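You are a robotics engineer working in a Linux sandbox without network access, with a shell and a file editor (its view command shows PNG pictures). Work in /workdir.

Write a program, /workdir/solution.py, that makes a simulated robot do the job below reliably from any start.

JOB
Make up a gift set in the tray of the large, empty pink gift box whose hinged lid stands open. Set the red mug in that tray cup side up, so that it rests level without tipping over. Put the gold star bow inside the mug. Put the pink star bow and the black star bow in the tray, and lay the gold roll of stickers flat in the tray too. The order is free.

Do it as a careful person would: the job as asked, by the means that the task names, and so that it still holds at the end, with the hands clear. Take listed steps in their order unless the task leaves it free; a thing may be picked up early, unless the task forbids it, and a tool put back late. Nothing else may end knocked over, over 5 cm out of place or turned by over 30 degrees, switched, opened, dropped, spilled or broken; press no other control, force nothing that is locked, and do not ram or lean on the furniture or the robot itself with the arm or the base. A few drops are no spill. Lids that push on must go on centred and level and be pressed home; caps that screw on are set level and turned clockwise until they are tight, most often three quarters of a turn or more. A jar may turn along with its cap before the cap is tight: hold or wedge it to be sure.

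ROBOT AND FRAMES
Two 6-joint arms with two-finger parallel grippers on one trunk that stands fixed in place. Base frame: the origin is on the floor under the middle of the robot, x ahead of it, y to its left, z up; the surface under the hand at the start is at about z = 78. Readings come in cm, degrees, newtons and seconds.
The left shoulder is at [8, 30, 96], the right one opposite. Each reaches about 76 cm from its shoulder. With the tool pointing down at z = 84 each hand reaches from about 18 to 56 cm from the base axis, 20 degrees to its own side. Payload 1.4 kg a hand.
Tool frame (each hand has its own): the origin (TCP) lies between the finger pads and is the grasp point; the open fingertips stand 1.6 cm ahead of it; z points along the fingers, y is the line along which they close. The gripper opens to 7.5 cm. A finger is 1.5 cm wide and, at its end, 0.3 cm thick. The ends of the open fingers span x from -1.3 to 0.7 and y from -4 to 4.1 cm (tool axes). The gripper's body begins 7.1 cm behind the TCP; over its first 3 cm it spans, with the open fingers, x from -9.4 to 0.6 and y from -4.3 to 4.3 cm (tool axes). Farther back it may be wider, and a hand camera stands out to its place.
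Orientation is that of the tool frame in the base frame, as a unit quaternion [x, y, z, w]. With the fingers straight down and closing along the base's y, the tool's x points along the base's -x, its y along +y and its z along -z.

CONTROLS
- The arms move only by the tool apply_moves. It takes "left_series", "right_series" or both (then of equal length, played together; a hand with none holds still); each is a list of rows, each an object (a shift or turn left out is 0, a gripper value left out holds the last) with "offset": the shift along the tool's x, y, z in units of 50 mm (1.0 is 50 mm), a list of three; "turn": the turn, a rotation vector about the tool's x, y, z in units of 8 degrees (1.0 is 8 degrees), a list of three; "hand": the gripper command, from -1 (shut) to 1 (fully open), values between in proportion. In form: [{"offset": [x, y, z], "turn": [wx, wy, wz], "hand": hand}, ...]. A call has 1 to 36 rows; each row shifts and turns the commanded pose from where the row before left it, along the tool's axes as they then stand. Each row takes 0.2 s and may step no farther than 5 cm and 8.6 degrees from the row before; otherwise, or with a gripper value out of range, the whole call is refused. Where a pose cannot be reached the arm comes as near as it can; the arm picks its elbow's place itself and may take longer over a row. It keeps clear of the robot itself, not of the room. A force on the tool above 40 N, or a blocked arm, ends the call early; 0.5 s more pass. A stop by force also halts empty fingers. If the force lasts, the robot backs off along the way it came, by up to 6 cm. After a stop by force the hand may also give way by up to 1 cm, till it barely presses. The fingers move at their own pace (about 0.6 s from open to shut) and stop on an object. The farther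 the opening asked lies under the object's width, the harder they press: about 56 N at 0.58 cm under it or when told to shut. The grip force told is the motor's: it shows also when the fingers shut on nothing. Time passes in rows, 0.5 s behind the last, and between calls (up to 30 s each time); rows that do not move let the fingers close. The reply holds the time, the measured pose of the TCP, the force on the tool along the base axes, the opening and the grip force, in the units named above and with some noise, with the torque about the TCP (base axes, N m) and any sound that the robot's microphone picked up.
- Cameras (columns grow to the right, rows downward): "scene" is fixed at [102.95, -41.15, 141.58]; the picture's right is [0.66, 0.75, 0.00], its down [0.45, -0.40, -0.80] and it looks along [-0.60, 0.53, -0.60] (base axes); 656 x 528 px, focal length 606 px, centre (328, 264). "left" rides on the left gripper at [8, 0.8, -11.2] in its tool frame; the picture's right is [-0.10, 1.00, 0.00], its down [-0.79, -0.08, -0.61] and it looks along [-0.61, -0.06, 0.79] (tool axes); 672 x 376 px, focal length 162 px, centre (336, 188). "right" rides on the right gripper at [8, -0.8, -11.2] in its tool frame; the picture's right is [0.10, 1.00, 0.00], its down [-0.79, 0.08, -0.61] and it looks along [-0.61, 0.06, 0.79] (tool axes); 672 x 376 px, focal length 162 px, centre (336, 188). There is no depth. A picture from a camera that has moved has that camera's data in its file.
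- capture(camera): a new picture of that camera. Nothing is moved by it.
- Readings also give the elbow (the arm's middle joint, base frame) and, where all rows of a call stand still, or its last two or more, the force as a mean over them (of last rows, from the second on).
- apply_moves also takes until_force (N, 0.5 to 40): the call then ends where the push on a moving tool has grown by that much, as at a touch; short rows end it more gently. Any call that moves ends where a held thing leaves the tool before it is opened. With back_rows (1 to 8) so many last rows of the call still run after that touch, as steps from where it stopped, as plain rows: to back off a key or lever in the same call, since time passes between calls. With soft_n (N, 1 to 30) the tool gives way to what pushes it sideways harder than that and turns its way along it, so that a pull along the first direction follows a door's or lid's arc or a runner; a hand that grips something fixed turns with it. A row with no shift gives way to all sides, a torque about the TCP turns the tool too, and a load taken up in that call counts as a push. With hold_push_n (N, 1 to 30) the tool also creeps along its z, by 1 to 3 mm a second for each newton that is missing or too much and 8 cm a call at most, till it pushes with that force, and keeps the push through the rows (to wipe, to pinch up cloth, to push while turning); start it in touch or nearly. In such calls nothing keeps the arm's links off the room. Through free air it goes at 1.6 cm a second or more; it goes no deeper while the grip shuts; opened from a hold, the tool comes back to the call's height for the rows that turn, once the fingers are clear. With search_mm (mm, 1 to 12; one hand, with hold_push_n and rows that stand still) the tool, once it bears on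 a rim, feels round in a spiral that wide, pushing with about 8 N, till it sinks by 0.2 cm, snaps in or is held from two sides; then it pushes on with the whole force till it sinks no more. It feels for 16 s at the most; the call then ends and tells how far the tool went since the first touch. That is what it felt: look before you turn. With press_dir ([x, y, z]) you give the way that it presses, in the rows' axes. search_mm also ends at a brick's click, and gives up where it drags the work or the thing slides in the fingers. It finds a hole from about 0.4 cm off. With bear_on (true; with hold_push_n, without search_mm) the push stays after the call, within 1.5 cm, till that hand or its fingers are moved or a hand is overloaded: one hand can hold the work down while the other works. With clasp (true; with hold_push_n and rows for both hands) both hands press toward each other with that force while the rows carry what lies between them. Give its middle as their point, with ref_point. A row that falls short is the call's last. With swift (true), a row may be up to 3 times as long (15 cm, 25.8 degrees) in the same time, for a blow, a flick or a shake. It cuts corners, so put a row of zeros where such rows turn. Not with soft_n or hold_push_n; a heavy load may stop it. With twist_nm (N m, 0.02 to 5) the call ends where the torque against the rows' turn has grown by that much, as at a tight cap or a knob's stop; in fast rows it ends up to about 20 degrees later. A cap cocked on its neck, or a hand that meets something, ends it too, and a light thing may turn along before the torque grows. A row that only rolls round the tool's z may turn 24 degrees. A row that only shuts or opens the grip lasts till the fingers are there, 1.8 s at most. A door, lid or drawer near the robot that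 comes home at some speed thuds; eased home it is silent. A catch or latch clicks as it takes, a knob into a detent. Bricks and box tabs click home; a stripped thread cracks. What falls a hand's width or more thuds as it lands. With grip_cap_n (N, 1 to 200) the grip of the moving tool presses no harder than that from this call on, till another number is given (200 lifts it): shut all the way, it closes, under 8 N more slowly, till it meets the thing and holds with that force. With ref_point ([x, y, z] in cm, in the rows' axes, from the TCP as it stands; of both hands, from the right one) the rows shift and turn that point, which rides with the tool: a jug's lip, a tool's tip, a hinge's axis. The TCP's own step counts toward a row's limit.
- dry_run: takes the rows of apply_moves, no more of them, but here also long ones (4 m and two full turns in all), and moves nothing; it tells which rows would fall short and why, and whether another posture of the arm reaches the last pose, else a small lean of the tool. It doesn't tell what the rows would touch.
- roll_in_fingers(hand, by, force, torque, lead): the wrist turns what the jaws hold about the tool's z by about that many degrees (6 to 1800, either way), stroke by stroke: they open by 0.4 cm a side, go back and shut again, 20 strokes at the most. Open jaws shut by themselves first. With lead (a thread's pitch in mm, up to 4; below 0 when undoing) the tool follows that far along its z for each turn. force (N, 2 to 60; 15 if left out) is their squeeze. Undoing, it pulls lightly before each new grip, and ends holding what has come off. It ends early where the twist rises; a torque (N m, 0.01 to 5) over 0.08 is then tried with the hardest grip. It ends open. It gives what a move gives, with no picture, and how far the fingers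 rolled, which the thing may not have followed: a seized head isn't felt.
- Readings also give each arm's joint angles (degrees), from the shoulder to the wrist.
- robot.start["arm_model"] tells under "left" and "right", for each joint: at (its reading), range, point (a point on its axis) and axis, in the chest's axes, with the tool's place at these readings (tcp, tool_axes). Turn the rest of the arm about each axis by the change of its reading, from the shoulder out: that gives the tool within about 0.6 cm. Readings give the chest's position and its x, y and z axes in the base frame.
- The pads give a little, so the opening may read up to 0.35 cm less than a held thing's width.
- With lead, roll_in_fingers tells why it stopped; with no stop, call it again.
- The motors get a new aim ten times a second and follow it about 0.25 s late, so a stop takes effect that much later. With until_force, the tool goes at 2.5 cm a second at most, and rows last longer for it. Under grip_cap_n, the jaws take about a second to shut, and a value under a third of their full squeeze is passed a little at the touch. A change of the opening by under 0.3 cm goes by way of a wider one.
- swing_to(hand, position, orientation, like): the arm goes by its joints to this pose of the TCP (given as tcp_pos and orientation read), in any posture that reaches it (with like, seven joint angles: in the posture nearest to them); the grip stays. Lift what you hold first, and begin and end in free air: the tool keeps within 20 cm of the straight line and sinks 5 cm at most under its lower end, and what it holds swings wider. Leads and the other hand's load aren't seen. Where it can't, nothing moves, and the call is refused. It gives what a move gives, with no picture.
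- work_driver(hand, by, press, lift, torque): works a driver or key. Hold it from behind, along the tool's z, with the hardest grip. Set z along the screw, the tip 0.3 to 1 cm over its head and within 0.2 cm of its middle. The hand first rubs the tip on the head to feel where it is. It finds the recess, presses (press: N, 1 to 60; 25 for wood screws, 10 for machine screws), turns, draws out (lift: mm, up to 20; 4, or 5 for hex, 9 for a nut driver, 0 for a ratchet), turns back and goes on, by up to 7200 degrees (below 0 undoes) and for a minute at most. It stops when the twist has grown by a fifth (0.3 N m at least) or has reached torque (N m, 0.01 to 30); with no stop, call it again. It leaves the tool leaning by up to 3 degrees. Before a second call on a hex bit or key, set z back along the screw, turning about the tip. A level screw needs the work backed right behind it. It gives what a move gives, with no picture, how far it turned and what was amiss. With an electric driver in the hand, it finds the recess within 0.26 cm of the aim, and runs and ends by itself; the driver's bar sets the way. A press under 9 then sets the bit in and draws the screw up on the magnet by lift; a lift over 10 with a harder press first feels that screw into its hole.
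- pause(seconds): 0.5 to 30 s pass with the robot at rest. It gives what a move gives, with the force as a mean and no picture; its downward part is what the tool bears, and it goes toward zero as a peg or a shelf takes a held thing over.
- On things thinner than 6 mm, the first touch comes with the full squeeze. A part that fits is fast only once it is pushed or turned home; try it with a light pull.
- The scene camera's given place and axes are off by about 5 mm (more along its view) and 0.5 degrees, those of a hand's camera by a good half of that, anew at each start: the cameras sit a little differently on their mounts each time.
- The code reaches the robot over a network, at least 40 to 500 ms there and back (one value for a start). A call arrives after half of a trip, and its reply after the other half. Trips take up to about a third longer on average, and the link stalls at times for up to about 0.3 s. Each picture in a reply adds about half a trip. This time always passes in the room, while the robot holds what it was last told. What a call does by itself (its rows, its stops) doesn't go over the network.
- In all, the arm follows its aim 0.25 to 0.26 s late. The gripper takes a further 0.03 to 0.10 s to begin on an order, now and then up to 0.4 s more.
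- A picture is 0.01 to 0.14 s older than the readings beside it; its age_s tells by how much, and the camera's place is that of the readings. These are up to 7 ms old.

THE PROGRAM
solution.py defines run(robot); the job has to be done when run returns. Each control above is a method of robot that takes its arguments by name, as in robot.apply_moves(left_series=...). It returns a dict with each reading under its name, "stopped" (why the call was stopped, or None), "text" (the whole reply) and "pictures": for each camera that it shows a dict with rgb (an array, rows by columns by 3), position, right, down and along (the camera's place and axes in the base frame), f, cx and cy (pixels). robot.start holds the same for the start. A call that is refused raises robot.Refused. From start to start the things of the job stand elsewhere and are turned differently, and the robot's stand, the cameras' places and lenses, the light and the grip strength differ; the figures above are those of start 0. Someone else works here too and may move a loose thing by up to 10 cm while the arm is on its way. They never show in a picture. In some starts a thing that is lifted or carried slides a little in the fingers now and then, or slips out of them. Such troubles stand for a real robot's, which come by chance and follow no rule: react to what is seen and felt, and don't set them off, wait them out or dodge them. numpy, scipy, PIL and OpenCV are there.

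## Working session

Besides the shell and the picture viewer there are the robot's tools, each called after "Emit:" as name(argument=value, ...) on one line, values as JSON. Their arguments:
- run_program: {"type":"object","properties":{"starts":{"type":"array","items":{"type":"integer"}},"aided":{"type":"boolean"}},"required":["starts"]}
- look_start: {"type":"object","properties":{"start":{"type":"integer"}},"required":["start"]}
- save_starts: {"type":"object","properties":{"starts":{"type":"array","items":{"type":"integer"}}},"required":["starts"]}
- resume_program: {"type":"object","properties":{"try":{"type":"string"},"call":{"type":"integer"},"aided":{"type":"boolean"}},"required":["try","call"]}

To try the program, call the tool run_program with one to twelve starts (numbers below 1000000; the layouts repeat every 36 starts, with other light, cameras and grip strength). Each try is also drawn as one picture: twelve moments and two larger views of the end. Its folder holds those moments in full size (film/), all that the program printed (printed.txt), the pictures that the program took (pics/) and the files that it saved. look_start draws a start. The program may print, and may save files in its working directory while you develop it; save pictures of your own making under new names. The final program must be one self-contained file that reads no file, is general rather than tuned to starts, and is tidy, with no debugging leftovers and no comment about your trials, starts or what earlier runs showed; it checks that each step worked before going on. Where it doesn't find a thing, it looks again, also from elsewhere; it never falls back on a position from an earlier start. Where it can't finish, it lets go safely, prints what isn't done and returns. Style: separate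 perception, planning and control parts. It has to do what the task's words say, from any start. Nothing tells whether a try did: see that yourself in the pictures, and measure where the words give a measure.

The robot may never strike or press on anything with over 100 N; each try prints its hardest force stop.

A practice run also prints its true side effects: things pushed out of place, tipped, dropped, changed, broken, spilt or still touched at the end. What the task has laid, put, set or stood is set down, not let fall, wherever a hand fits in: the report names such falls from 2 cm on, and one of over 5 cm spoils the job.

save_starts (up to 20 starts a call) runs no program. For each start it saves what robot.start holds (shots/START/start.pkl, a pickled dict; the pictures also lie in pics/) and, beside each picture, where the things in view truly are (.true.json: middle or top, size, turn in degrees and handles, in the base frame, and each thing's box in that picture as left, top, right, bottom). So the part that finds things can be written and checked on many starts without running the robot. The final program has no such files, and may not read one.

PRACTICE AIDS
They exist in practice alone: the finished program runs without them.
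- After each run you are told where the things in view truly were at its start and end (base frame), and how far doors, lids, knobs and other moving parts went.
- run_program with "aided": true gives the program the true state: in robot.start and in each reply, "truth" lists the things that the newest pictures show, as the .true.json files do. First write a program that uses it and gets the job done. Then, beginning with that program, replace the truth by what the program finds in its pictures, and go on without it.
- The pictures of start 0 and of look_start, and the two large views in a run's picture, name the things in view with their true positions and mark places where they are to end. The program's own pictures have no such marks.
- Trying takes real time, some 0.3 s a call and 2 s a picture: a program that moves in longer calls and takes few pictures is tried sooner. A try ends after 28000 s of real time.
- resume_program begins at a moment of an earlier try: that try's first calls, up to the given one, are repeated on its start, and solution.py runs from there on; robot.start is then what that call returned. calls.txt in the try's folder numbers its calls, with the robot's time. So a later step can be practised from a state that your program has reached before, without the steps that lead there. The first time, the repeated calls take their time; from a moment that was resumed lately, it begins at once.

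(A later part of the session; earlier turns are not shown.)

```bash
cd /workdir && wc -l src/*.py && cat build.sh && cat src/p0_head.py src/p1_geom.py
```

```text
   79 src/dev.py
   45 src/p0_head.py
  228 src/p1_geom.py
  317 src/p2a_perception.py
  198 src/p2b_things.py
  196 src/p2c_world.py
  456 src/p3_planning.py
  161 src/p4_control.py
  288 src/p5_job.py
 1968 total
#!/bin/bash
# build.sh [final|extra.py]
cd /workdir; cat src/p*.py > solution.py
if [ "$1" != final ]; then cat src/dev.py >> solution.py; [ -n "$1" ] && cat "$1" >> solution.py; fi
python -m pyflakes solution.py 2>/dev/null; python -c "import ast;ast.parse(open('solution.py').read())"; wc -l solution.py
"""Make up a gift set: mug, sticker roll and two bows into the tray, the gold bow into the mug.

Parts: geometry, perception, planning, control, and the job that ties them together.
Lengths are in cm and angles in degrees, in the base frame unless said otherwise.
"""
from copy import copy
from dataclasses import dataclass, field, replace

import cv2
import numpy as np
from scipy.ndimage import gaussian_filter1d
from scipy.spatial.transform import Rotation

TABLE_Z = 78.0
UP = np.array([0.0, 0.0, 1.0])
SIDES = ("left", "right")

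# The gift box, in its own frame: x from the front wall to the hinge, y across, z up from the table.
BOX_HALF = np.array([12.58, 17.27])
BOX_FOOT, BOX_HEIGHT = 0.15, 7.0
BOX_WALL = 0.27
TRAY_FLOOR, TRAY_LINING = 0.3, 0.5
LID_LEAN, LID_LENGTH, LID_FLAP, LID_OVERHANG = 35.2, 25.4, 3.8, 0.1


@dataclass(frozen=True)
class Kind:
    """A round thing of the job."""
    radius: float
    height: float


BOX, MUG, ROLL = "pink gift box", "red mug", "gold roll of stickers"
GOLD_BOW, PINK_BOW, BLACK_BOW = "gold star bow", "pink star bow", "black star bow"
BOWS = (GOLD_BOW, PINK_BOW, BLACK_BOW)
KINDS = {
    MUG: Kind(3.9, 9.5),
    ROLL: Kind(3.2, 3.0),
    GOLD_BOW: Kind(2.55, 1.9),
    PINK_BOW: Kind(2.55, 1.9),
    BLACK_BOW: Kind(2.55, 1.9),
}
MUG_WALL = 0.4
# Middle line of the mug's handle: distance from the mug's axis, height over its foot.
HANDLE = np.array([[4.5, 7.9], [5.6, 7.8], [6.6, 7.1], [7.2, 5.8], [7.0, 4.5], [6.3, 3.4], [5.3, 2.7], [4.4, 2.4]])


# ======================================================================================
# Geometry
# ======================================================================================

def turn(axis, degrees):
    """Rotation matrices about base axis 0, 1 or 2, for any array of angles."""
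    angle = np.radians(np.asarray(degrees, float))
    i, j = (axis + 1) % 3, (axis + 2) % 3
    matrix = np.zeros(angle.shape + (3, 3))
    matrix[..., axis, axis] = 1.0
    matrix[..., i, i] = matrix[..., j, j] = np.cos(angle)
    matrix[..., j, i] = np.sin(angle)
    matrix[..., i, j] = -np.sin(angle)
    return matrix


def from_vector(degrees):
    return Rotation.from_rotvec(degrees, degrees=True).as_matrix()


def to_vector(matrix):
    return Rotation.from_matrix(matrix).as_rotvec(degrees=True)


def wrap(degrees):
    return (np.asarray(degrees) + 180.0) % 360.0 - 180.0


def bearing(vector):
    vector = np.asarray(vector)
    return np.degrees(np.arctan2(vector[..., 1], vector[..., 0]))


def heading(degrees):
    """Level unit vectors."""
    angle = np.radians(np.asarray(degrees, float))
    return np.stack([np.cos(angle), np.sin(angle), np.zeros_like(angle)], -1)


def length(vectors):
    return np.linalg.norm(vectors, axis=-1)


def apart(first, second):
    """Distance as seen from above."""
    return length(first[..., :2] - second[..., :2])


def unit(vectors):
    return vectors / np.maximum(length(vectors), 1e-9)[..., None]


def ramp(values, low, high):
    return np.clip((values - low) / (high - low), 0.0, 1.0)


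def grid(*axes):
    """All combinations of the given values, one to a row."""
    return np.stack([part.ravel() for part in np.meshgrid(*axes, indexing="ij")], -1).astype(float)


def at_height(xy, z):
    xy = np.asarray(xy, float)[..., :2]
    return np.concatenate([xy, np.broadcast_to(np.asarray(z, float)[..., None], xy.shape[:-1] + (1,))], -1)


@dataclass
class Pose:
    """A place and the axes that go with it; both may be arrays of several."""
    p: np.ndarray
    R: np.ndarray

    def __getitem__(self, index):
        return Pose(self.p[index], self.R[index])

    def __matmul__(self, other):
        """A pose given in this frame, in the base frame."""
        return Pose(self.p + (self.R @ other.p[..., None])[..., 0], self.R @ other.R)

    def inverse(self):
        return Pose(-self.p @ self.R, self.R.T)

    def shifted(self, shift):
        p = self.p + shift
        return Pose(p, np.broadcast_to(self.R, p.shape + (3,)))

    def outward(self, points):
        """Points given in this frame, in the base frame."""
        points = np.asarray(points, float)
        if points.ndim == 1:
            return self.p + self.R @ points
        return self.p[..., None, :] + points @ np.swapaxes(self.R, -1, -2)

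    def inward(self, points):
        """Points given in the base frame, in this (single) frame."""
        return (points - self.p) @ self.R


def box_slabs():
    """The box's walls, lid and flap in its own frame, each as (frame, half sizes)."""
    (depth, width), thin = BOX_HALF, BOX_WALL / 2
    middle, high = (BOX_HEIGHT + BOX_FOOT) / 2, (BOX_HEIGHT - BOX_FOOT) / 2
    slabs = []
    for sign in (1, -1):
        slabs.append((Pose(np.array([sign * (depth - thin), 0, middle]), np.eye(3)), (thin, width, high)))
        slabs.append((Pose(np.array([0, sign * (width - thin), middle]), np.eye(3)), (depth, thin, high)))
    hinge, width = Pose(np.array([depth + thin, 0, BOX_HEIGHT]), turn(1, LID_LEAN)), width + LID_OVERHANG
    slabs.append((Pose(hinge.outward([0, 0, LID_LENGTH / 2]), hinge.R), (thin, width, LID_LENGTH / 2)))
    slabs.append((Pose(hinge.outward([-LID_FLAP / 2, 0, LID_LENGTH]), hinge.R), (LID_FLAP / 2, width, thin)))
    return [(frame, np.array(half)) for frame, half in slabs]


BOX_SLABS = box_slabs()

# The arms. Joint vectors are (swing, shoulder, elbow, wrist pitch, wrist lean, roll).
SWING_AXIS = {"left": np.array([6.0, 30.0, 0.0]), "right": np.array([6.0, -30.0, 0.0])}
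SHOULDER_OUT, SHOULDER_Z = 2.0, 96.0
UPPER_ARM, FOREARM, WRIST_LINK = 26.4, 25.21, 7.38
ELBOW_STRAIGHT = 13.77
WRIST_IN_TOOL = np.array([-4.4, 0.0, -16.65])
JOINT_LOW = np.array([-140.0, -88.0, 0.0, -88.0, -88.0, -118.0])
JOINT_HIGH = np.array([140.0, 118.0, 175.0, 88.0, 88.0, 118.0])
FINGERS_DOWN = np.diag([-1.0, 1.0, -1.0])
FULL_OPENING = 7.5


def tool_axes(yaw, tilt, bank=0.0):
    """Fingers down, tipped toward the bearing `yaw` by `tilt`; with no bank they close along a level line."""
    return turn(2, yaw) @ turn(1, -np.asarray(tilt, float)) @ turn(0, bank) @ FINGERS_DOWN


def tool_angles(axes):
    """The yaw, tilt and bank of `tool_axes`."""
    return Rotation.from_matrix(axes @ FINGERS_DOWN).as_euler("ZYX", degrees=True) * [1, -1, 1]


def inverse_kinematics(side, pose):
    """Joint angles for tool poses, and the length of arm to spare (below zero: out of reach)."""
    wrist = pose.outward(WRIST_IN_TOOL) - SWING_AXIS[side]
    swing = bearing(wrist)
    m = turn(2, -swing) @ pose.R @ FINGERS_DOWN
    pitch = np.pi + np.arctan2(m[..., 0, 2], m[..., 2, 2])
    lean = -np.arcsin(np.clip(m[..., 1, 2], -1, 1))
    roll = np.arctan2(m[..., 1, 0], m[..., 1, 1])
    out = length(wrist[..., :2]) - SHOULDER_OUT - WRIST_LINK * np.sin(pitch)
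    up = wrist[..., 2] - SHOULDER_Z - WRIST_LINK * np.cos(pitch)
    span = np.hypot(out, up)
    bend = np.arccos(np.clip((span ** 2 - UPPER_ARM ** 2 - FOREARM ** 2) / (2 * UPPER_ARM * FOREARM), -1, 1))
    shoulder = np.arctan2(out, up) - np.arctan2(FOREARM * np.sin(bend), UPPER_ARM + FOREARM * np.cos(bend))
    elbow = bend + np.radians(ELBOW_STRAIGHT)
    angles = [np.radians(swing), shoulder, elbow, pitch - shoulder - elbow, lean, roll]
    return np.degrees(np.stack(angles, -1)), UPPER_ARM + FOREARM - span


def arm_points(side, joints):
    """Shoulder, elbow, wrist pitch joint and wrist middle."""
    ahead = heading(joints[..., 0])
    points = [SWING_AXIS[side] + SHOULDER_OUT * ahead + SHOULDER_Z * UP]
    slants = np.cumsum(joints[..., 1:4], -1) - [0.0, ELBOW_STRAIGHT, 0.0]
    for k, link in enumerate((UPPER_ARM, FOREARM, WRIST_LINK)):
        slant = np.radians(slants[..., k, None])
        points.append(points[-1] + link * (np.sin(slant) * ahead + np.cos(slant) * UP))
    return np.stack(points, -2)


def wrist_axes(joints):
    pitch = joints[..., 1:4].sum(-1) - 180.0
    return turn(2, joints[..., 0]) @ turn(1, pitch) @ turn(0, joints[..., 4]) @ turn(2, joints[..., 5]) @ FINGERS_DOWN


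# A finger's cross-sections in the tool frame: z, the least and the greatest x, thickness.
FINGER = np.array([[1.6, -0.9, 0.6, 0.3], [-0.5, -3.0, 0.7, 0.7], [-2.3, -4.6, 0.7, 1.3],
                   [-4.1, -6.6, 0.7, 1.95], [-5.3, -10.0, 0.7, 2.3], [-6.8, -10.0, 0.7, 2.3]])
GRIPPER_BODY = np.array([[-10.4, -5.0, -9.0], [0.8, 5.0, -6.2]])
CAMERA_IN_TOOL = np.array([8.6, 0.0, -11.9])


def finger_corners(opening, sign):
    """The four corners of each cross-section of one finger, in the tool frame."""
    return np.array([[[x, sign * (opening / 2 + y), z] for x in (low, high) for y in (0, thick)]
                     for z, low, high, thick in FINGER])


def chain(first, last, radius, spacing):
    """Spheres (x, y, z, radius) along a line."""
    count = int(np.ceil(length(np.subtract(last, first)) / spacing)) + 1
    return np.column_stack([np.linspace(first, last, count), np.full(count, radius)])


def gripper_spheres(opening):
    """Spheres that stand for the fingers, the gripper's body, the wrist and the hand camera."""
    spheres = []
    for z in (1.3, 0.4, -0.6, -1.8, -3.2, -4.7, -6.2):
        low, high, thick = (np.interp(-z, -FINGER[:, 0], FINGER[:, k]) for k in (1, 2, 3))
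        radius = max(0.3, thick / 2)
        for sign in (1, -1):
            y = sign * (opening / 2 + thick - radius)
            spheres.append(chain((high - radius, y, z), (low + radius, y, z), radius, 4.5))
    spheres += [chain((x, -3.0, -8.0), (x, 3.0, -8.0), 1.6, 3.0) for x in (-0.8, -8.8)]
    spheres.append([[-4.4, 0, -12, 3.6], [-4.4, 0, -17, 3.6], [-10, 0, -17.5, 5.0]])
    spheres.append(chain((0, 0, -11.8), CAMERA_IN_TOOL - (2, 0, 0), 0.9, 1.7))
    spheres += [[[*(CAMERA_IN_TOOL + (0, y, 0)), 1.6]] for y in (-0.8, 0.8)]
    return np.vstack(spheres)


# The robot's own beam, and its shoulders and mast as posts (place, radius, top).
BEAM = (Pose(np.array([5.6, 0.0, 83.0]), np.eye(3)), np.array([10.8, 43.0, 3.3]))
POSTS = [(SWING_AXIS["left"], 5.5, 104.0), (SWING_AXIS["right"], 5.5, 104.0), (np.zeros(3), 5.0, 170.0)]


def slab_distance(points, frame, half):
    return length(np.maximum(np.abs(frame.inward(points)) - half, 0.0))


def post_distance(points, foot, radius, top):
    beside = np.maximum(apart(points, foot) - radius, 0.0)
    return np.hypot(beside, np.maximum(points[..., 2] - top, 0.0))


def slab_depth(origin, rays, frame, half):
    """How many ray lengths away each ray meets a slab (infinite if it does not)."""
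    start, way = frame.inward(origin), rays @ frame.R
    way = np.where(np.abs(way) < 1e-9, 1e-9, way)
    low, high = (-half - start) / way, (half - start) / way
    enter, leave = np.minimum(low, high).max(-1), np.maximum(low, high).min(-1)
    return np.where((enter < leave) & (enter > 0), enter, np.inf)
```

```bash
cd /workdir && cat src/p2a_perception.py src/p2b_things.py
```

```text
# ======================================================================================
# Perception
# ======================================================================================

WORK_AREA = (np.arange(10.0, 95.0), np.arange(-80.0, 75.0))
FAR = 500.0
CUBE = grid((-1, 1), (-1, 1), (-1, 1))
BALL = np.vstack([CUBE / np.sqrt(3), np.eye(3), -np.eye(3)]) * 1.1


def blur(image, sigma):
    return cv2.GaussianBlur(image, (0, 0), sigma)


def corner_strength(image):
    """The slope in the direction where there is least of it: high in crumpled ribbon, low along edges."""
    across, down = cv2.Sobel(image, -1, 1, 0) / 8, cv2.Sobel(image, -1, 0, 1) / 8
    a, b, c = (blur(product, 2.0) for product in (across * across, across * down, down * down))
    return np.sqrt(np.maximum((a + c) / 2 - np.hypot((a - c) / 2, b), 0.0))


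def camera_pose(picture):
    axes = np.column_stack([picture["right"], picture["down"], picture["along"]])
    return Pose(np.array(picture["position"], float), Rotation.from_matrix(axes).as_matrix())


class View:
    """A picture, balanced on the table's colour, and the camera that took it."""

    def __init__(self, picture):
        self.eye = camera_pose(picture)
        self.focal = float(picture["f"])
        self.middle = np.array([picture["cx"], picture["cy"]], float) - 0.5
        rgb = blur(np.asarray(picture["rgb"], np.float32), 0.6) + 4.0
        self.size = np.array(rgb.shape[1::-1])
        self.blocked = np.zeros(rgb.shape[:2], np.float32)     # by the robot's hands and arms
        self.screen = np.full(rgb.shape[:2], FAR, np.float32)  # level distance to the first known body

        red, green, blue = np.moveaxis(np.float32(rgb / self._table_colour(rgb)), -1, 0)
        self.light = green
        self.redness, self.yellowness = np.log(red / green), np.log(green / blue)
        self.ruffled = ramp(corner_strength(np.log(green)), 0.02, 0.05)
        lit = ramp(red, 0.12, 0.2)
        scarlet = ramp(self.redness - 0.5 * np.abs(self.yellowness), 0.22, 0.4) * lit
        golden = ramp(self.yellowness, 0.12, 0.28) * ramp(self.redness - self.yellowness, 0.1, -0.03) * lit
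        rose = ramp(self.redness, 0.04, 0.11) * ramp(self.redness - self.yellowness, 0.0, 0.04) * (1 - scarlet) * lit
        # How much each pixel looks like a part of each thing.
        self.member = {
            MUG: scarlet * ramp(self.yellowness, -0.02, 0.05),
            ROLL: golden,
            GOLD_BOW: blur(golden, 0.8) * self.ruffled,
            PINK_BOW: blur(rose, 0.8) * self.ruffled,
            BLACK_BOW: ramp(np.maximum(red, green), 0.62, 0.42) * (1 - blur(np.maximum(golden, rose), 1.5)) * self.ruffled,
        }
        vivid = cv2.dilate(np.maximum(ramp(self.redness, 0.4, 0.6), ramp(self.yellowness, 0.25, 0.5)), np.ones((3, 3)))
        self.rosy = np.clip(self.redness, -0.05, 0.3) * ramp(red, 0.3, 0.45) * (1 - vivid)
        # Maps that are linear in the colour, so that a step in them lies on the true edge.
        self.tone = {
            MUG: red - 1.4 * green,
            ROLL: green - 1.3 * blue,
            BOX: (np.clip(red - green - 0.5 * np.maximum(green - blue - 0.15, 0), -0.05, 0.35)
                  * (1 - cv2.dilate(ramp(self.redness, 0.45, 0.65) * lit, np.ones((5, 5))))),
        }

    def _table_colour(self, rgb):
        pixels, seen = self.project(at_height(grid(*WORK_AREA), TABLE_Z))
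        colours = rgb[tuple(np.rint(pixels[seen]).astype(int).T[::-1])] if seen.sum() > 50 else rgb.reshape(-1, 3)
        cast = np.log(colours[:, 0] / colours[:, 1])
        plain = colours.max(1) < 1.3 * colours.min(1)
        plain &= colours[:, 1] > 0.55 * np.percentile(colours[:, 1], 90)
        if plain.sum() < 20:
            return np.median(colours, 0)
        return np.median(colours[plain & (cast <= np.percentile(cast[plain], 50))], 0)

    def project(self, points):
        """Pixels of points, and whether they lie in the picture."""
        local = self.eye.inward(points)
        pixels = self.middle + self.focal * local[..., :2] / np.maximum(local[..., 2:], 0.5)
        return pixels, (local[..., 2] > 1.0) & self.holds(pixels)

    def holds(self, pixels):
        return ((pixels >= 1) & (pixels <= self.size - 2)).all(-1)

    def rays(self, pixels):
        return at_height((pixels - self.middle) / self.focal, 1.0) @ self.eye.R.T

    @staticmethod
    def sample(image, pixels):
        flat = np.asarray(pixels, np.float32).reshape(-1, 2)
        padded = np.resize(flat, (len(flat) // 1024 + 1, 1024, 2))
        values = cv2.remap(image, padded, None, cv2.INTER_LINEAR, borderMode=cv2.BORDER_REPLICATE)
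        return values.ravel()[:len(flat)].reshape(np.shape(pixels)[:-1])

    def clear(self, pixels):
        return self.holds(pixels) & (self.sample(self.blocked, pixels) < 0.2)

    def paint(self, mask, corners, grow=0):
        """Marks the picture of a convex body in a mask."""
        if self.eye.inward(corners)[:, 2].min() > 0.7:
            hull = cv2.convexHull(np.rint(self.project(corners)[0]).astype(np.int32))
            cv2.fillConvexPoly(mask, hull, 1.0)
            if grow:
                cv2.polylines(mask, [hull], True, 1.0, 2 * grow)

    def block_gripper(self, tool, opening, grow):
        for sign in (1, -1):
            corners = finger_corners(opening, sign)
            for k in range(len(corners) - 1):
                self.paint(self.blocked, tool.outward(corners[k:k + 2].reshape(-1, 3)), grow)
        self.paint(self.blocked, tool.outward(grid(*GRIPPER_BODY.T)), grow)
        self.paint(self.blocked, tool.outward(grid((-7.3, -1.5), (-2.9, 2.9), (-15, -9))), grow)

    def screen_slabs(self, slabs):
        rays = self.rays(grid(*(np.arange(0.5, size, 2) for size in self.size[::-1]))[:, ::-1])
        depth = np.minimum(np.min([slab_depth(self.eye.p, rays, frame, half) for frame, half in slabs], 0), FAR)
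        distance = np.where(self.eye.p[2] + depth * rays[:, 2] > TABLE_Z, depth * length(rays[:, :2]), FAR)
        distance = cv2.resize(np.float32(distance).reshape(self.size[::-1] // 2), tuple(self.size),
                              interpolation=cv2.INTER_NEAREST)
        self.screen = np.minimum(self.screen, cv2.erode(distance, np.ones((5, 5))))

    def screen_body(self, corners):
        mask = np.zeros_like(self.screen)
        self.paint(mask, corners, 2)
        self.screen = np.minimum(self.screen, np.where(mask > 0, np.float32(apart(corners, self.eye.p).min()), FAR))

    def toward(self, point):
        """This view, with all that stands in front of the point blocked."""
        view = copy(self)
        view.blocked = np.maximum(self.blocked, self.screen < apart(point, self.eye.p))
        return view

    def block_arm(self, side, tool, opening):
        self.block_gripper(tool, opening, 6)
        shoulder, elbow, pitch, wrist = arm_points(side, inverse_kinematics(side, tool)[0])
        hand = gripper_spheres(opening)
        spheres = np.vstack([chain(shoulder, elbow, 5.0, 3), chain(elbow, pitch, 5.0, 3), chain(pitch, wrist, 7.0, 3),
                             np.column_stack([tool.outward(hand[:, :3]), hand[:, 3] + 0.1 * length(hand[:, :3])])])
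        for sphere in spheres:
            self.paint(self.blocked, sphere[:3] + sphere[3] * BALL)


# ---- Fitting outlines ----------------------------------------------------------------

@dataclass
class Fit:
    """A rigid motion that lays a model on its picture."""
    pivot: np.ndarray
    motion: np.ndarray          # rotation vector about the pivot, then shift
    share: float = 0.0          # of the outline that met an edge
    count: int = 0
    spread: np.ndarray = None   # standard deviation of each part of the motion

    def transform(self):
        rotation = from_vector(self.motion[:3])
        return Pose(self.pivot + self.motion[3:] - rotation @ self.pivot, rotation)

    def apply(self, points):
        return moved(points, self.pivot, self.motion)

    def place(self, pose):
        return self.transform() @ pose


def moved(points, pivot, motion):
    return Pose(pivot + motion[..., 3:], from_vector(motion[..., :3])).outward(points - pivot)


def search_outline(view, tone, points, normals, pivot, sigma, step):
    """The motion, of about the size `sigma`, that puts the outline on steps in `tone`."""
    random = np.random.default_rng(0)
    kept = np.zeros((1, 6))
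    keep = np.unique(np.linspace(0, len(points) - 1, 120).astype(int))
    points, normals = points[keep], normals[keep]
    for scatter, reach in ((1.0, 7.0), (0.4, 5.0), (0.2, 3.0), (0.08, 2.0)):
        soft = blur(tone, reach / 3)
        motions = kept[random.integers(len(kept), size=1200)] + scatter * sigma * random.normal(size=(1200, 6))
        motions = np.vstack([kept, motions])
        pixels, seen = view.project(moved(points, pivot, motions))
        rise = view.sample(soft, pixels - reach * normals) - view.sample(soft, pixels + reach * normals)
        score = (np.clip(rise / step, -0.5, 1.0) * (seen & view.clear(pixels))).mean(1)
        score -= 0.004 * ((motions / sigma) ** 2).sum(1)
        kept = motions[np.argsort(-score)[:12]]
    return kept[0]


def find_edges(view, tone, pixels, normals, reach, step):
    """For each outline pixel, how far along its normal the tone falls, and whether it does."""
    offsets = np.arange(-reach - 2, reach + 2.1, 0.5)
    line = pixels[:, None] + offsets[:, None] * normals[:, None]
    profile = view.sample(tone, line)
    fall = -gaussian_filter1d(profile, 1.6, axis=1, order=1, mode="nearest")
    best = 4 + np.argmax((fall * (1 - 0.4 * (offsets / reach) ** 2))[:, 4:-4], 1)
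    rows = np.arange(len(pixels))
    before, peak, after = (fall[rows, best + k] for k in (-1, 0, 1))
    shift = np.clip(0.5 * (before - after) / np.minimum(before - 2 * peak + after, -1e-9), -1, 1)
    height = profile[rows, best - 4] - profile[rows, best + 4]
    free = view.clear(line[rows, best - 3]) & view.clear(line[rows, best + 3])
    return offsets[best] + 0.5 * shift, free & (height > 0.4 * step)


def fit_outline(view, tone, outline, pivot, sigma, step, search=True):
    """Lays a model's outline on the edges in `tone`, which is higher inside by about `step`.

    `outline(motion)` gives points of the unmoved model that bound the moved model's picture,
    and the outward normals there in the picture. `sigma` tells how large the motion may be.
    """
    sigma = np.asarray(sigma, float)
    fit = Fit(np.asarray(pivot, float), np.zeros(6), spread=sigma)
    for reach in ((0, 5, 3, 2.5) if search else (5, 3, 2.5)):
        points, normals = outline(fit.motion)
        pixels, seen = view.project(fit.apply(points))
        seen &= view.clear(pixels)
        if seen.sum() < 10:
            return Fit(fit.pivot, np.zeros(6), spread=sigma)
        points, normals, pixels = points[seen], normals[seen], pixels[seen]
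        if reach == 0:
            fit.motion = search_outline(view, tone, points, normals, fit.pivot, sigma, step)
            continue
        offsets, found = find_edges(view, tone, pixels, normals, reach, step)
        goal = (pixels * normals).sum(1) + offsets
        noise = max(1.0, np.sqrt(found.sum() / 40))
        for tolerance in (reach, reach / 2, 1.0, 0.8):
            probes = fit.motion + np.vstack([np.zeros(6), 0.01 * np.eye(6)])
            across = (view.project(moved(points, fit.pivot, probes))[0] * normals).sum(-1)
            slope, miss = (across[1:] - across[0]).T / 0.01, goal - across[0]
            weight = found / (1 + (miss / tolerance) ** 2) ** 2 / (0.5 * noise) ** 2
            normal = slope.T @ (weight[:, None] * slope) + np.diag(sigma ** -2.0)
            fit.motion = fit.motion + np.linalg.solve(normal, slope.T @ (weight * miss) - fit.motion / sigma ** 2)
        met = found & (np.abs(miss) < 1.3)
        fit.share, fit.count = met.mean(), int(met.sum())
        fit.spread = np.sqrt(np.diag(np.linalg.inv(normal)))
    return fit


def edge_normals(view, points, tangents):
    """Pixels of points on edges, and unit normals to those edges in the picture."""
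    pixels = view.project(points)[0]
    along = view.project(points + 0.05 * tangents)[0] - pixels
    return pixels, along[:, ::-1] * [1, -1] / np.maximum(length(along), 1e-9)[:, None]


# ---- The box -------------------------------------------------------------------------

def slab_edges():
    points, tangents = [], []
    for frame, half in BOX_SLABS:
        for axis in range(3):
            if half[axis] > 1:
                ticks = [(-h, h) for h in half]
                ticks[axis] = np.arange(-half[axis] + 0.5, half[axis], 0.8)
                edge = frame.outward(grid(*ticks))
                points.append(edge)
                tangents.append(np.broadcast_to(frame.R[:, axis], edge.shape))
    return np.vstack(points), np.vstack(tangents)


BOX_EDGES, BOX_TANGENTS = slab_edges()


def box_depth(box, origin, rays):
    """How many ray lengths away each ray meets the box's walls or lid (infinite if it does not)."""
    return np.min([slab_depth(origin, rays, box @ frame, half) for frame, half in BOX_SLABS], 0)


def fit_box(view, box, pivot, sigma):
    """Lays the pink walls and lid on the picture."""
    edges = BOX_EDGES.copy()
    within = (np.abs(edges[:, :2]) < BOX_HALF - BOX_WALL / 2).all(1)
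    edges[within, 2] = np.maximum(edges[within, 2], TRAY_LINING)
    edges = box.outward(edges)

    def outline(motion):
        there = Pose(moved(box.p, pivot, motion), from_vector(motion[:3]) @ box.R)
        pixels, normals = edge_normals(view, there.outward(BOX_EDGES), BOX_TANGENTS @ there.R.T)
        probes = pixels + np.array([-2.5, -0.05, 0.05, 2.5])[:, None, None] * normals
        covered = np.isfinite(box_depth(there, view.eye.p, view.rays(probes))).T
        forward, backward = (covered == [1, 1, 0, 0]).all(1), (covered == [0, 0, 1, 1]).all(1)
        keep = forward | backward
        return edges[keep], np.where(forward[:, None], normals, -normals)[keep]

    return fit_outline(view, view.tone[BOX], outline, pivot, sigma, 0.08)


def settle_box(view, box):
    """The box's pose after fitting it on the table, and the fit."""
    fit = fit_box(view, box, box.p, (0.4, 0.4, 2.0, 1.5, 1.5, 0.5))
    middle = fit.apply(box.p)
    middle = view.eye.p + (middle - view.eye.p) * (view.eye.p[2] - TABLE_Z) / (view.eye.p[2] - middle[2])
    return Pose(middle, turn(2, bearing(box.R[:, 0]) + fit.motion[2])), fit


def find_box(view):
    """Looks all over the table for the open tray's four walls."""
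    xs, ys = (np.arange(axis[0], axis[-1] + 20, 0.5) for axis in WORK_AREA)
    spots = grid(xs, ys).reshape(len(xs), len(ys), 2)
    evidence = np.zeros(spots.shape[:2], np.float32)
    for wall_z, beyond_z in ((BOX_HEIGHT - 1.5, BOX_HEIGHT + 1.5), (1.5, -1.5)):
        wall, seen = view.project(at_height(spots, TABLE_Z + wall_z))
        beyond = view.project(at_height(spots, TABLE_Z + beyond_z))[0]
        rise = view.sample(view.rosy, wall) - view.sample(view.rosy, beyond)
        evidence += np.clip(rise / 0.08, -1, 1) * (seen & view.clear(wall) & view.clear(beyond))
    peaks = []
    for yaw in np.arange(0.0, 180.0, 3.0):
        stencil = np.zeros((95, 95), np.float32)
        corners = at_height(BOX_HALF * np.array([[1, 1], [1, -1], [-1, -1], [-1, 1]]), 0) @ turn(2, yaw).T
        cv2.polylines(stencil, [np.rint(47 + 2 * corners[:, 1::-1]).astype(np.int32)], True, 1.0)
        score = cv2.filter2D(evidence, -1, stencil / stencil.sum(), borderType=cv2.BORDER_CONSTANT)
        peaks.append((score.max(), yaw, spots.reshape(-1, 2)[score.argmax()]))
    best = None
    for _, yaw, spot in sorted(peaks, key=lambda peak: -peak[0])[:2]:
        for flip in (0.0, 180.0):
            box, fit = settle_box(view, Pose(at_height(spot, TABLE_Z), turn(2, yaw + flip)))
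            if fit.share > 0.45 and fit.count > 60 and (best is None or fit.share > best[1].share):
                best = box, fit
    return best and best[0]


# ---- The robot's hands ---------------------------------------------------------------

# The edges that bound a finger as its camera sees it (y from the pad): ends, points to use, way outward.
FINGER_OUTLINE = [((0.7, 0.22, 1.2), (0.7, 0.67, -1.1), 7, (0, 1, 0)),
                  ((0.7, 0.78, -1.6), (0.7, 2.15, -4.8), 9, (0, 1, 0)),
                  ((-1.5, 0.17, 1.0), (-4.5, 0.36, -2.2), 10, (0, -1, 0)),
                  ((0.52, 0.12, 1.54), (0.52, 0.18, 1.54), 2, (1, 0, 1))]


@dataclass
class Calibration:
    """How one hand and its camera truly lie, compared with what the motors read."""
    side: str
    mount: Pose = None                                              # the camera in the tool frame
    twist: np.ndarray = field(default_factory=lambda: np.zeros(3))  # of the wrist's pitch, lean and roll
    shift: np.ndarray = field(default_factory=lambda: np.zeros(3))
    known: bool = False

    def _error(self, pose):
        joints = inverse_kinematics(self.side, pose)[0]
        return wrist_axes(joints + np.r_[0, 0, 0, self.twist]) @ np.swapaxes(wrist_axes(joints), -1, -2)

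    def true(self, read):
        return Pose(read.p + self.shift, self._error(read) @ read.R)

    def read(self, true):
        return Pose(true.p - self.shift, np.swapaxes(self._error(true), -1, -2) @ true.R)

    def learn(self, read, true):
        joints = inverse_kinematics(self.side, read)[0]
        wrist = Rotation.from_matrix(turn(2, -joints[0]) @ true.R @ FINGERS_DOWN).as_euler("YXZ", degrees=True)
        self.twist = wrap(wrist - [joints[1:4].sum() - 180.0, joints[4], joints[5]])
        self.shift = true.p - read.p
        self.known = True


def fit_mount(view, tool, opening):
    """The hand camera's pose in the tool frame, from where it sees the fingers (None if it cannot tell)."""
    points, tangents, outward = [], [], []
    for first, last, count, way in FINGER_OUTLINE:
        for mirror in (np.array([1, 1, 1]), np.array([1, -1, 1])):
            points.append((np.linspace(first, last, count) + (0, opening / 2, 0)) * mirror)
            tangents += [unit(np.subtract(last, first)) * mirror] * count
            outward += [way * mirror] * count
    points = tool.outward(np.vstack(points))
    pixels, normals = edge_normals(view, points, np.array(tangents) @ tool.R.T)
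    beyond = view.project(points + 0.1 * np.array(outward) @ tool.R.T)[0] - pixels
    normals *= np.sign((normals * beyond).sum(1))[:, None]
    darkness = np.clip(-np.log(view.light), 0.0, 1.3)
    fit = fit_outline(view, darkness, lambda motion: (points, normals), view.eye.p, np.full(6, 0.3), 0.6)
    return fit.place(tool).inverse() @ view.eye if fit.share > 0.72 else None


def calibrate(view, box, calibration, read):
    """Corrects the hand's pose by where its camera sees the box; tells whether that could be done."""
    tool = calibration.true(read)
    sigma = (1.0, 1.0, 1.0, 0.5, 0.5, 0.4) if calibration.known else (3.0, 3.0, 3.0, 1.0, 1.0, 0.6)
    fit = fit_box(view, box, tool.p, sigma)
    if fit.share < 0.65 or fit.count < 70:
        return False
    calibration.learn(read, fit.transform().inverse() @ tool)
    view.eye = calibration.true(read) @ calibration.mount
    return True


# ---- Round things --------------------------------------------------------------------

RIM = heading(np.arange(0.0, 360.0, 5.0))
SIGHT_ANGLES = np.radians(np.arange(0.0, 360.0, 20.0))


def body_points(name):
    """Points on a thing's surface, in its own frame (from the middle of its foot), ring by ring."""
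    kind = KINDS[name]
    heights = np.linspace(0.4, kind.height, 19) if name == MUG else np.linspace(0.0, kind.height, 7)
    return np.vstack([at_height(kind.radius * RIM, z) for z in heights])


def handle_points(bearings):
    """Points along the mug's handle, for handles that point to these bearings."""
    return heading(bearings)[..., None, :] * HANDLE[:, :1] + HANDLE[:, 1:] * UP


def silhouettes(view, name, feet):
    """Pixels of the middles of things that stand on `feet`, and the ways from there to their outlines."""
    kind = KINDS[name]
    middles = feet + UP * kind.height / 2
    sight = unit(middles - view.eye.p)
    across = unit(np.cross(sight, UP))
    normals = (np.cos(SIGHT_ANGLES)[:, None] * np.cross(across, sight)[:, None]
               + np.sin(SIGHT_ANGLES)[:, None] * across[:, None])
    half = np.array([kind.radius, kind.radius, kind.height / 2])
    if name in BOWS:
        outline = half * unit(normals * half)
    else:
        outline = half * at_height(unit(normals[..., :2]), 2 * ramp(normals[..., 2], -0.2, 0.2) - 1)
    pixels = view.project(middles)[0][:, None]
    return pixels, view.project(middles[:, None] + outline)[0] - pixels


def likeness(view, name, feet):
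    """How much the picture looks like the thing standing on each of `feet`, and how much of it would show."""
    kind = KINDS[name]

    def mean_over(image, pixels):
        seen = view.clear(pixels) & (view.sample(view.screen, pixels) > apart(feet, view.eye.p)[:, None])
        return (view.sample(image, pixels) * seen).sum(1) / np.maximum(seen.sum(1), 1), seen.mean(1)

    def top(radius):
        return view.project(feet[:, None] + at_height(radius * RIM[::6], kind.height))[0]

    middles, ways = silhouettes(view, name, feet)
    inside = middles + np.hstack([0.4 * ways[:, ::2], 0.75 * ways])
    if name == MUG:
        wall = grid(np.arange(-60, 61, 20), (1.5, 3.0, 4.5, 6.0))
        facing = heading(bearing(view.eye.p - feet)[:, None] + wall[:, 0])
        inside = view.project(feet[:, None] + at_height(kind.radius * facing, wall[:, 1]))[0]
    outside = middles + np.hstack([1.35 * ways, 1.7 * ways])
    within, shown = mean_over(view.member[name], inside)
    score = within - 2.0 * view.sample(view.member[name], outside).mean(1)
    if name == MUG:
        score -= mean_over(view.member[MUG], top(2.6))[0]
    elif name == ROLL:
        hole = mean_over(view.light, top(0.5))[0] / np.maximum(mean_over(view.light, top(2.3))[0], 0.01)
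        score *= 0.5 + 0.5 * ramp(hole, 0.85, 0.65)
    shown = np.minimum(shown, 1.5 * mean_over(view.light, outside)[1]) * (length(ways).min(1) > 2.5)
    return score * ramp(shown, 0.25, 0.6), shown


def centre_bow(view, name, foot):
    """The place near `foot` where a bow's outline best parts its colour from the ground."""
    member = view.member[name] - 0.5
    for reach in (1.2, 0.5):
        feet = foot + at_height(grid(*[np.linspace(-reach, reach, 13)] * 2), 0.0)
        middles, ways = silhouettes(view, name, feet)
        pixels = middles + np.hstack([scale * ways for scale in (0.6, 0.75, 0.9, 1.05, 1.2, 1.35)])
        signs = np.repeat([1, 1, 1, -1, -1, -1], ways.shape[1])
        score = (view.sample(member, pixels) * view.clear(pixels) * signs).mean(1)
        weight = np.exp((score - score.max()) / 0.02)
        foot = weight @ feet / weight.sum()
    return foot


def hull_outline(view, points, keep):
    """Those of a convex body's points that bound its picture, and the outward normals there."""
    pixels = view.project(points)[0]
    corners = pixels[cv2.convexHull(pixels.astype(np.float32), returnPoints=False)[:, 0]]
    normals = unit(np.roll(corners, -1, 0) - corners)[:, ::-1] * [1, -1]
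    inside = (corners * normals).sum(1) - pixels @ normals.T
    bounding = (inside.min(1) < 0.15) & keep
    return bounding, normals[inside.argmin(1)][bounding]


def fit_cylinder(view, name, pose, sigma):
    """Lays the outline of the mug or the roll on the picture."""
    own = body_points(name)
    points = pose.outward(own)
    coloured = own[:, 2] < KINDS[name].height - (1.4 if name == MUG else -1.0)

    def outline(motion):
        bounding, normals = hull_outline(view, moved(points, pose.p, motion), coloured)
        return points[bounding], normals

    return fit_outline(view, view.tone[name], outline, pose.p, sigma, 0.5)


def held_pose(view, name, tool, held):
    """Where a held thing now sits in the tool frame; it is masked in the view afterwards."""
    pose = tool @ held
    if name == MUG:
        fit = fit_cylinder(view, name, pose, (4.0, 4.0, 0.01, 0.7, 0.7, 0.5))
        if fit.share > 0.6:
            pose = fit.place(pose)
    view.paint(view.blocked, pose.outward(body_points(name)), 6)
    return tool.inverse() @ pose


def handle_evidence(view, mug):
    """For each direction of RIM in the mug's own frame, how much the picture speaks for a handle there."""
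    body = np.zeros_like(view.blocked)
    view.paint(body, mug.outward(body_points(MUG)), 2)
    pixels = view.project(mug.outward(handle_points(bearing(RIM)).reshape(-1, 3)))[0].reshape(len(RIM), -1, 2)
    red = view.sample(cv2.dilate(view.member[MUG], np.ones((2, 2))), pixels)
    return ((2 * red - 1) * view.clear(pixels) * (view.sample(body, pixels) < 0.1)).sum(1)


def gold_in_mug(view, mug):
    """How much of the mug's floor is covered with gold ribbon (None if too little of it shows)."""
    points = mug.outward(np.vstack([at_height(radius * RIM[::3], 2.2) for radius in (0.8, 1.5, 2.2)]))
    sight = view.eye.p - points
    mouth = points + sight * (KINDS[MUG].height - 2.2) / np.maximum(sight[:, 2:], 0.1)
    pixels = view.project(points)[0]
    shown = (apart(mouth, mug.p) < KINDS[MUG].radius - 1.0) & view.clear(pixels)
    if shown.mean() < 0.25:
        return None
    return view.sample(ramp(view.yellowness, 0.25, 0.45) * view.ruffled, pixels[shown]).mean()
```

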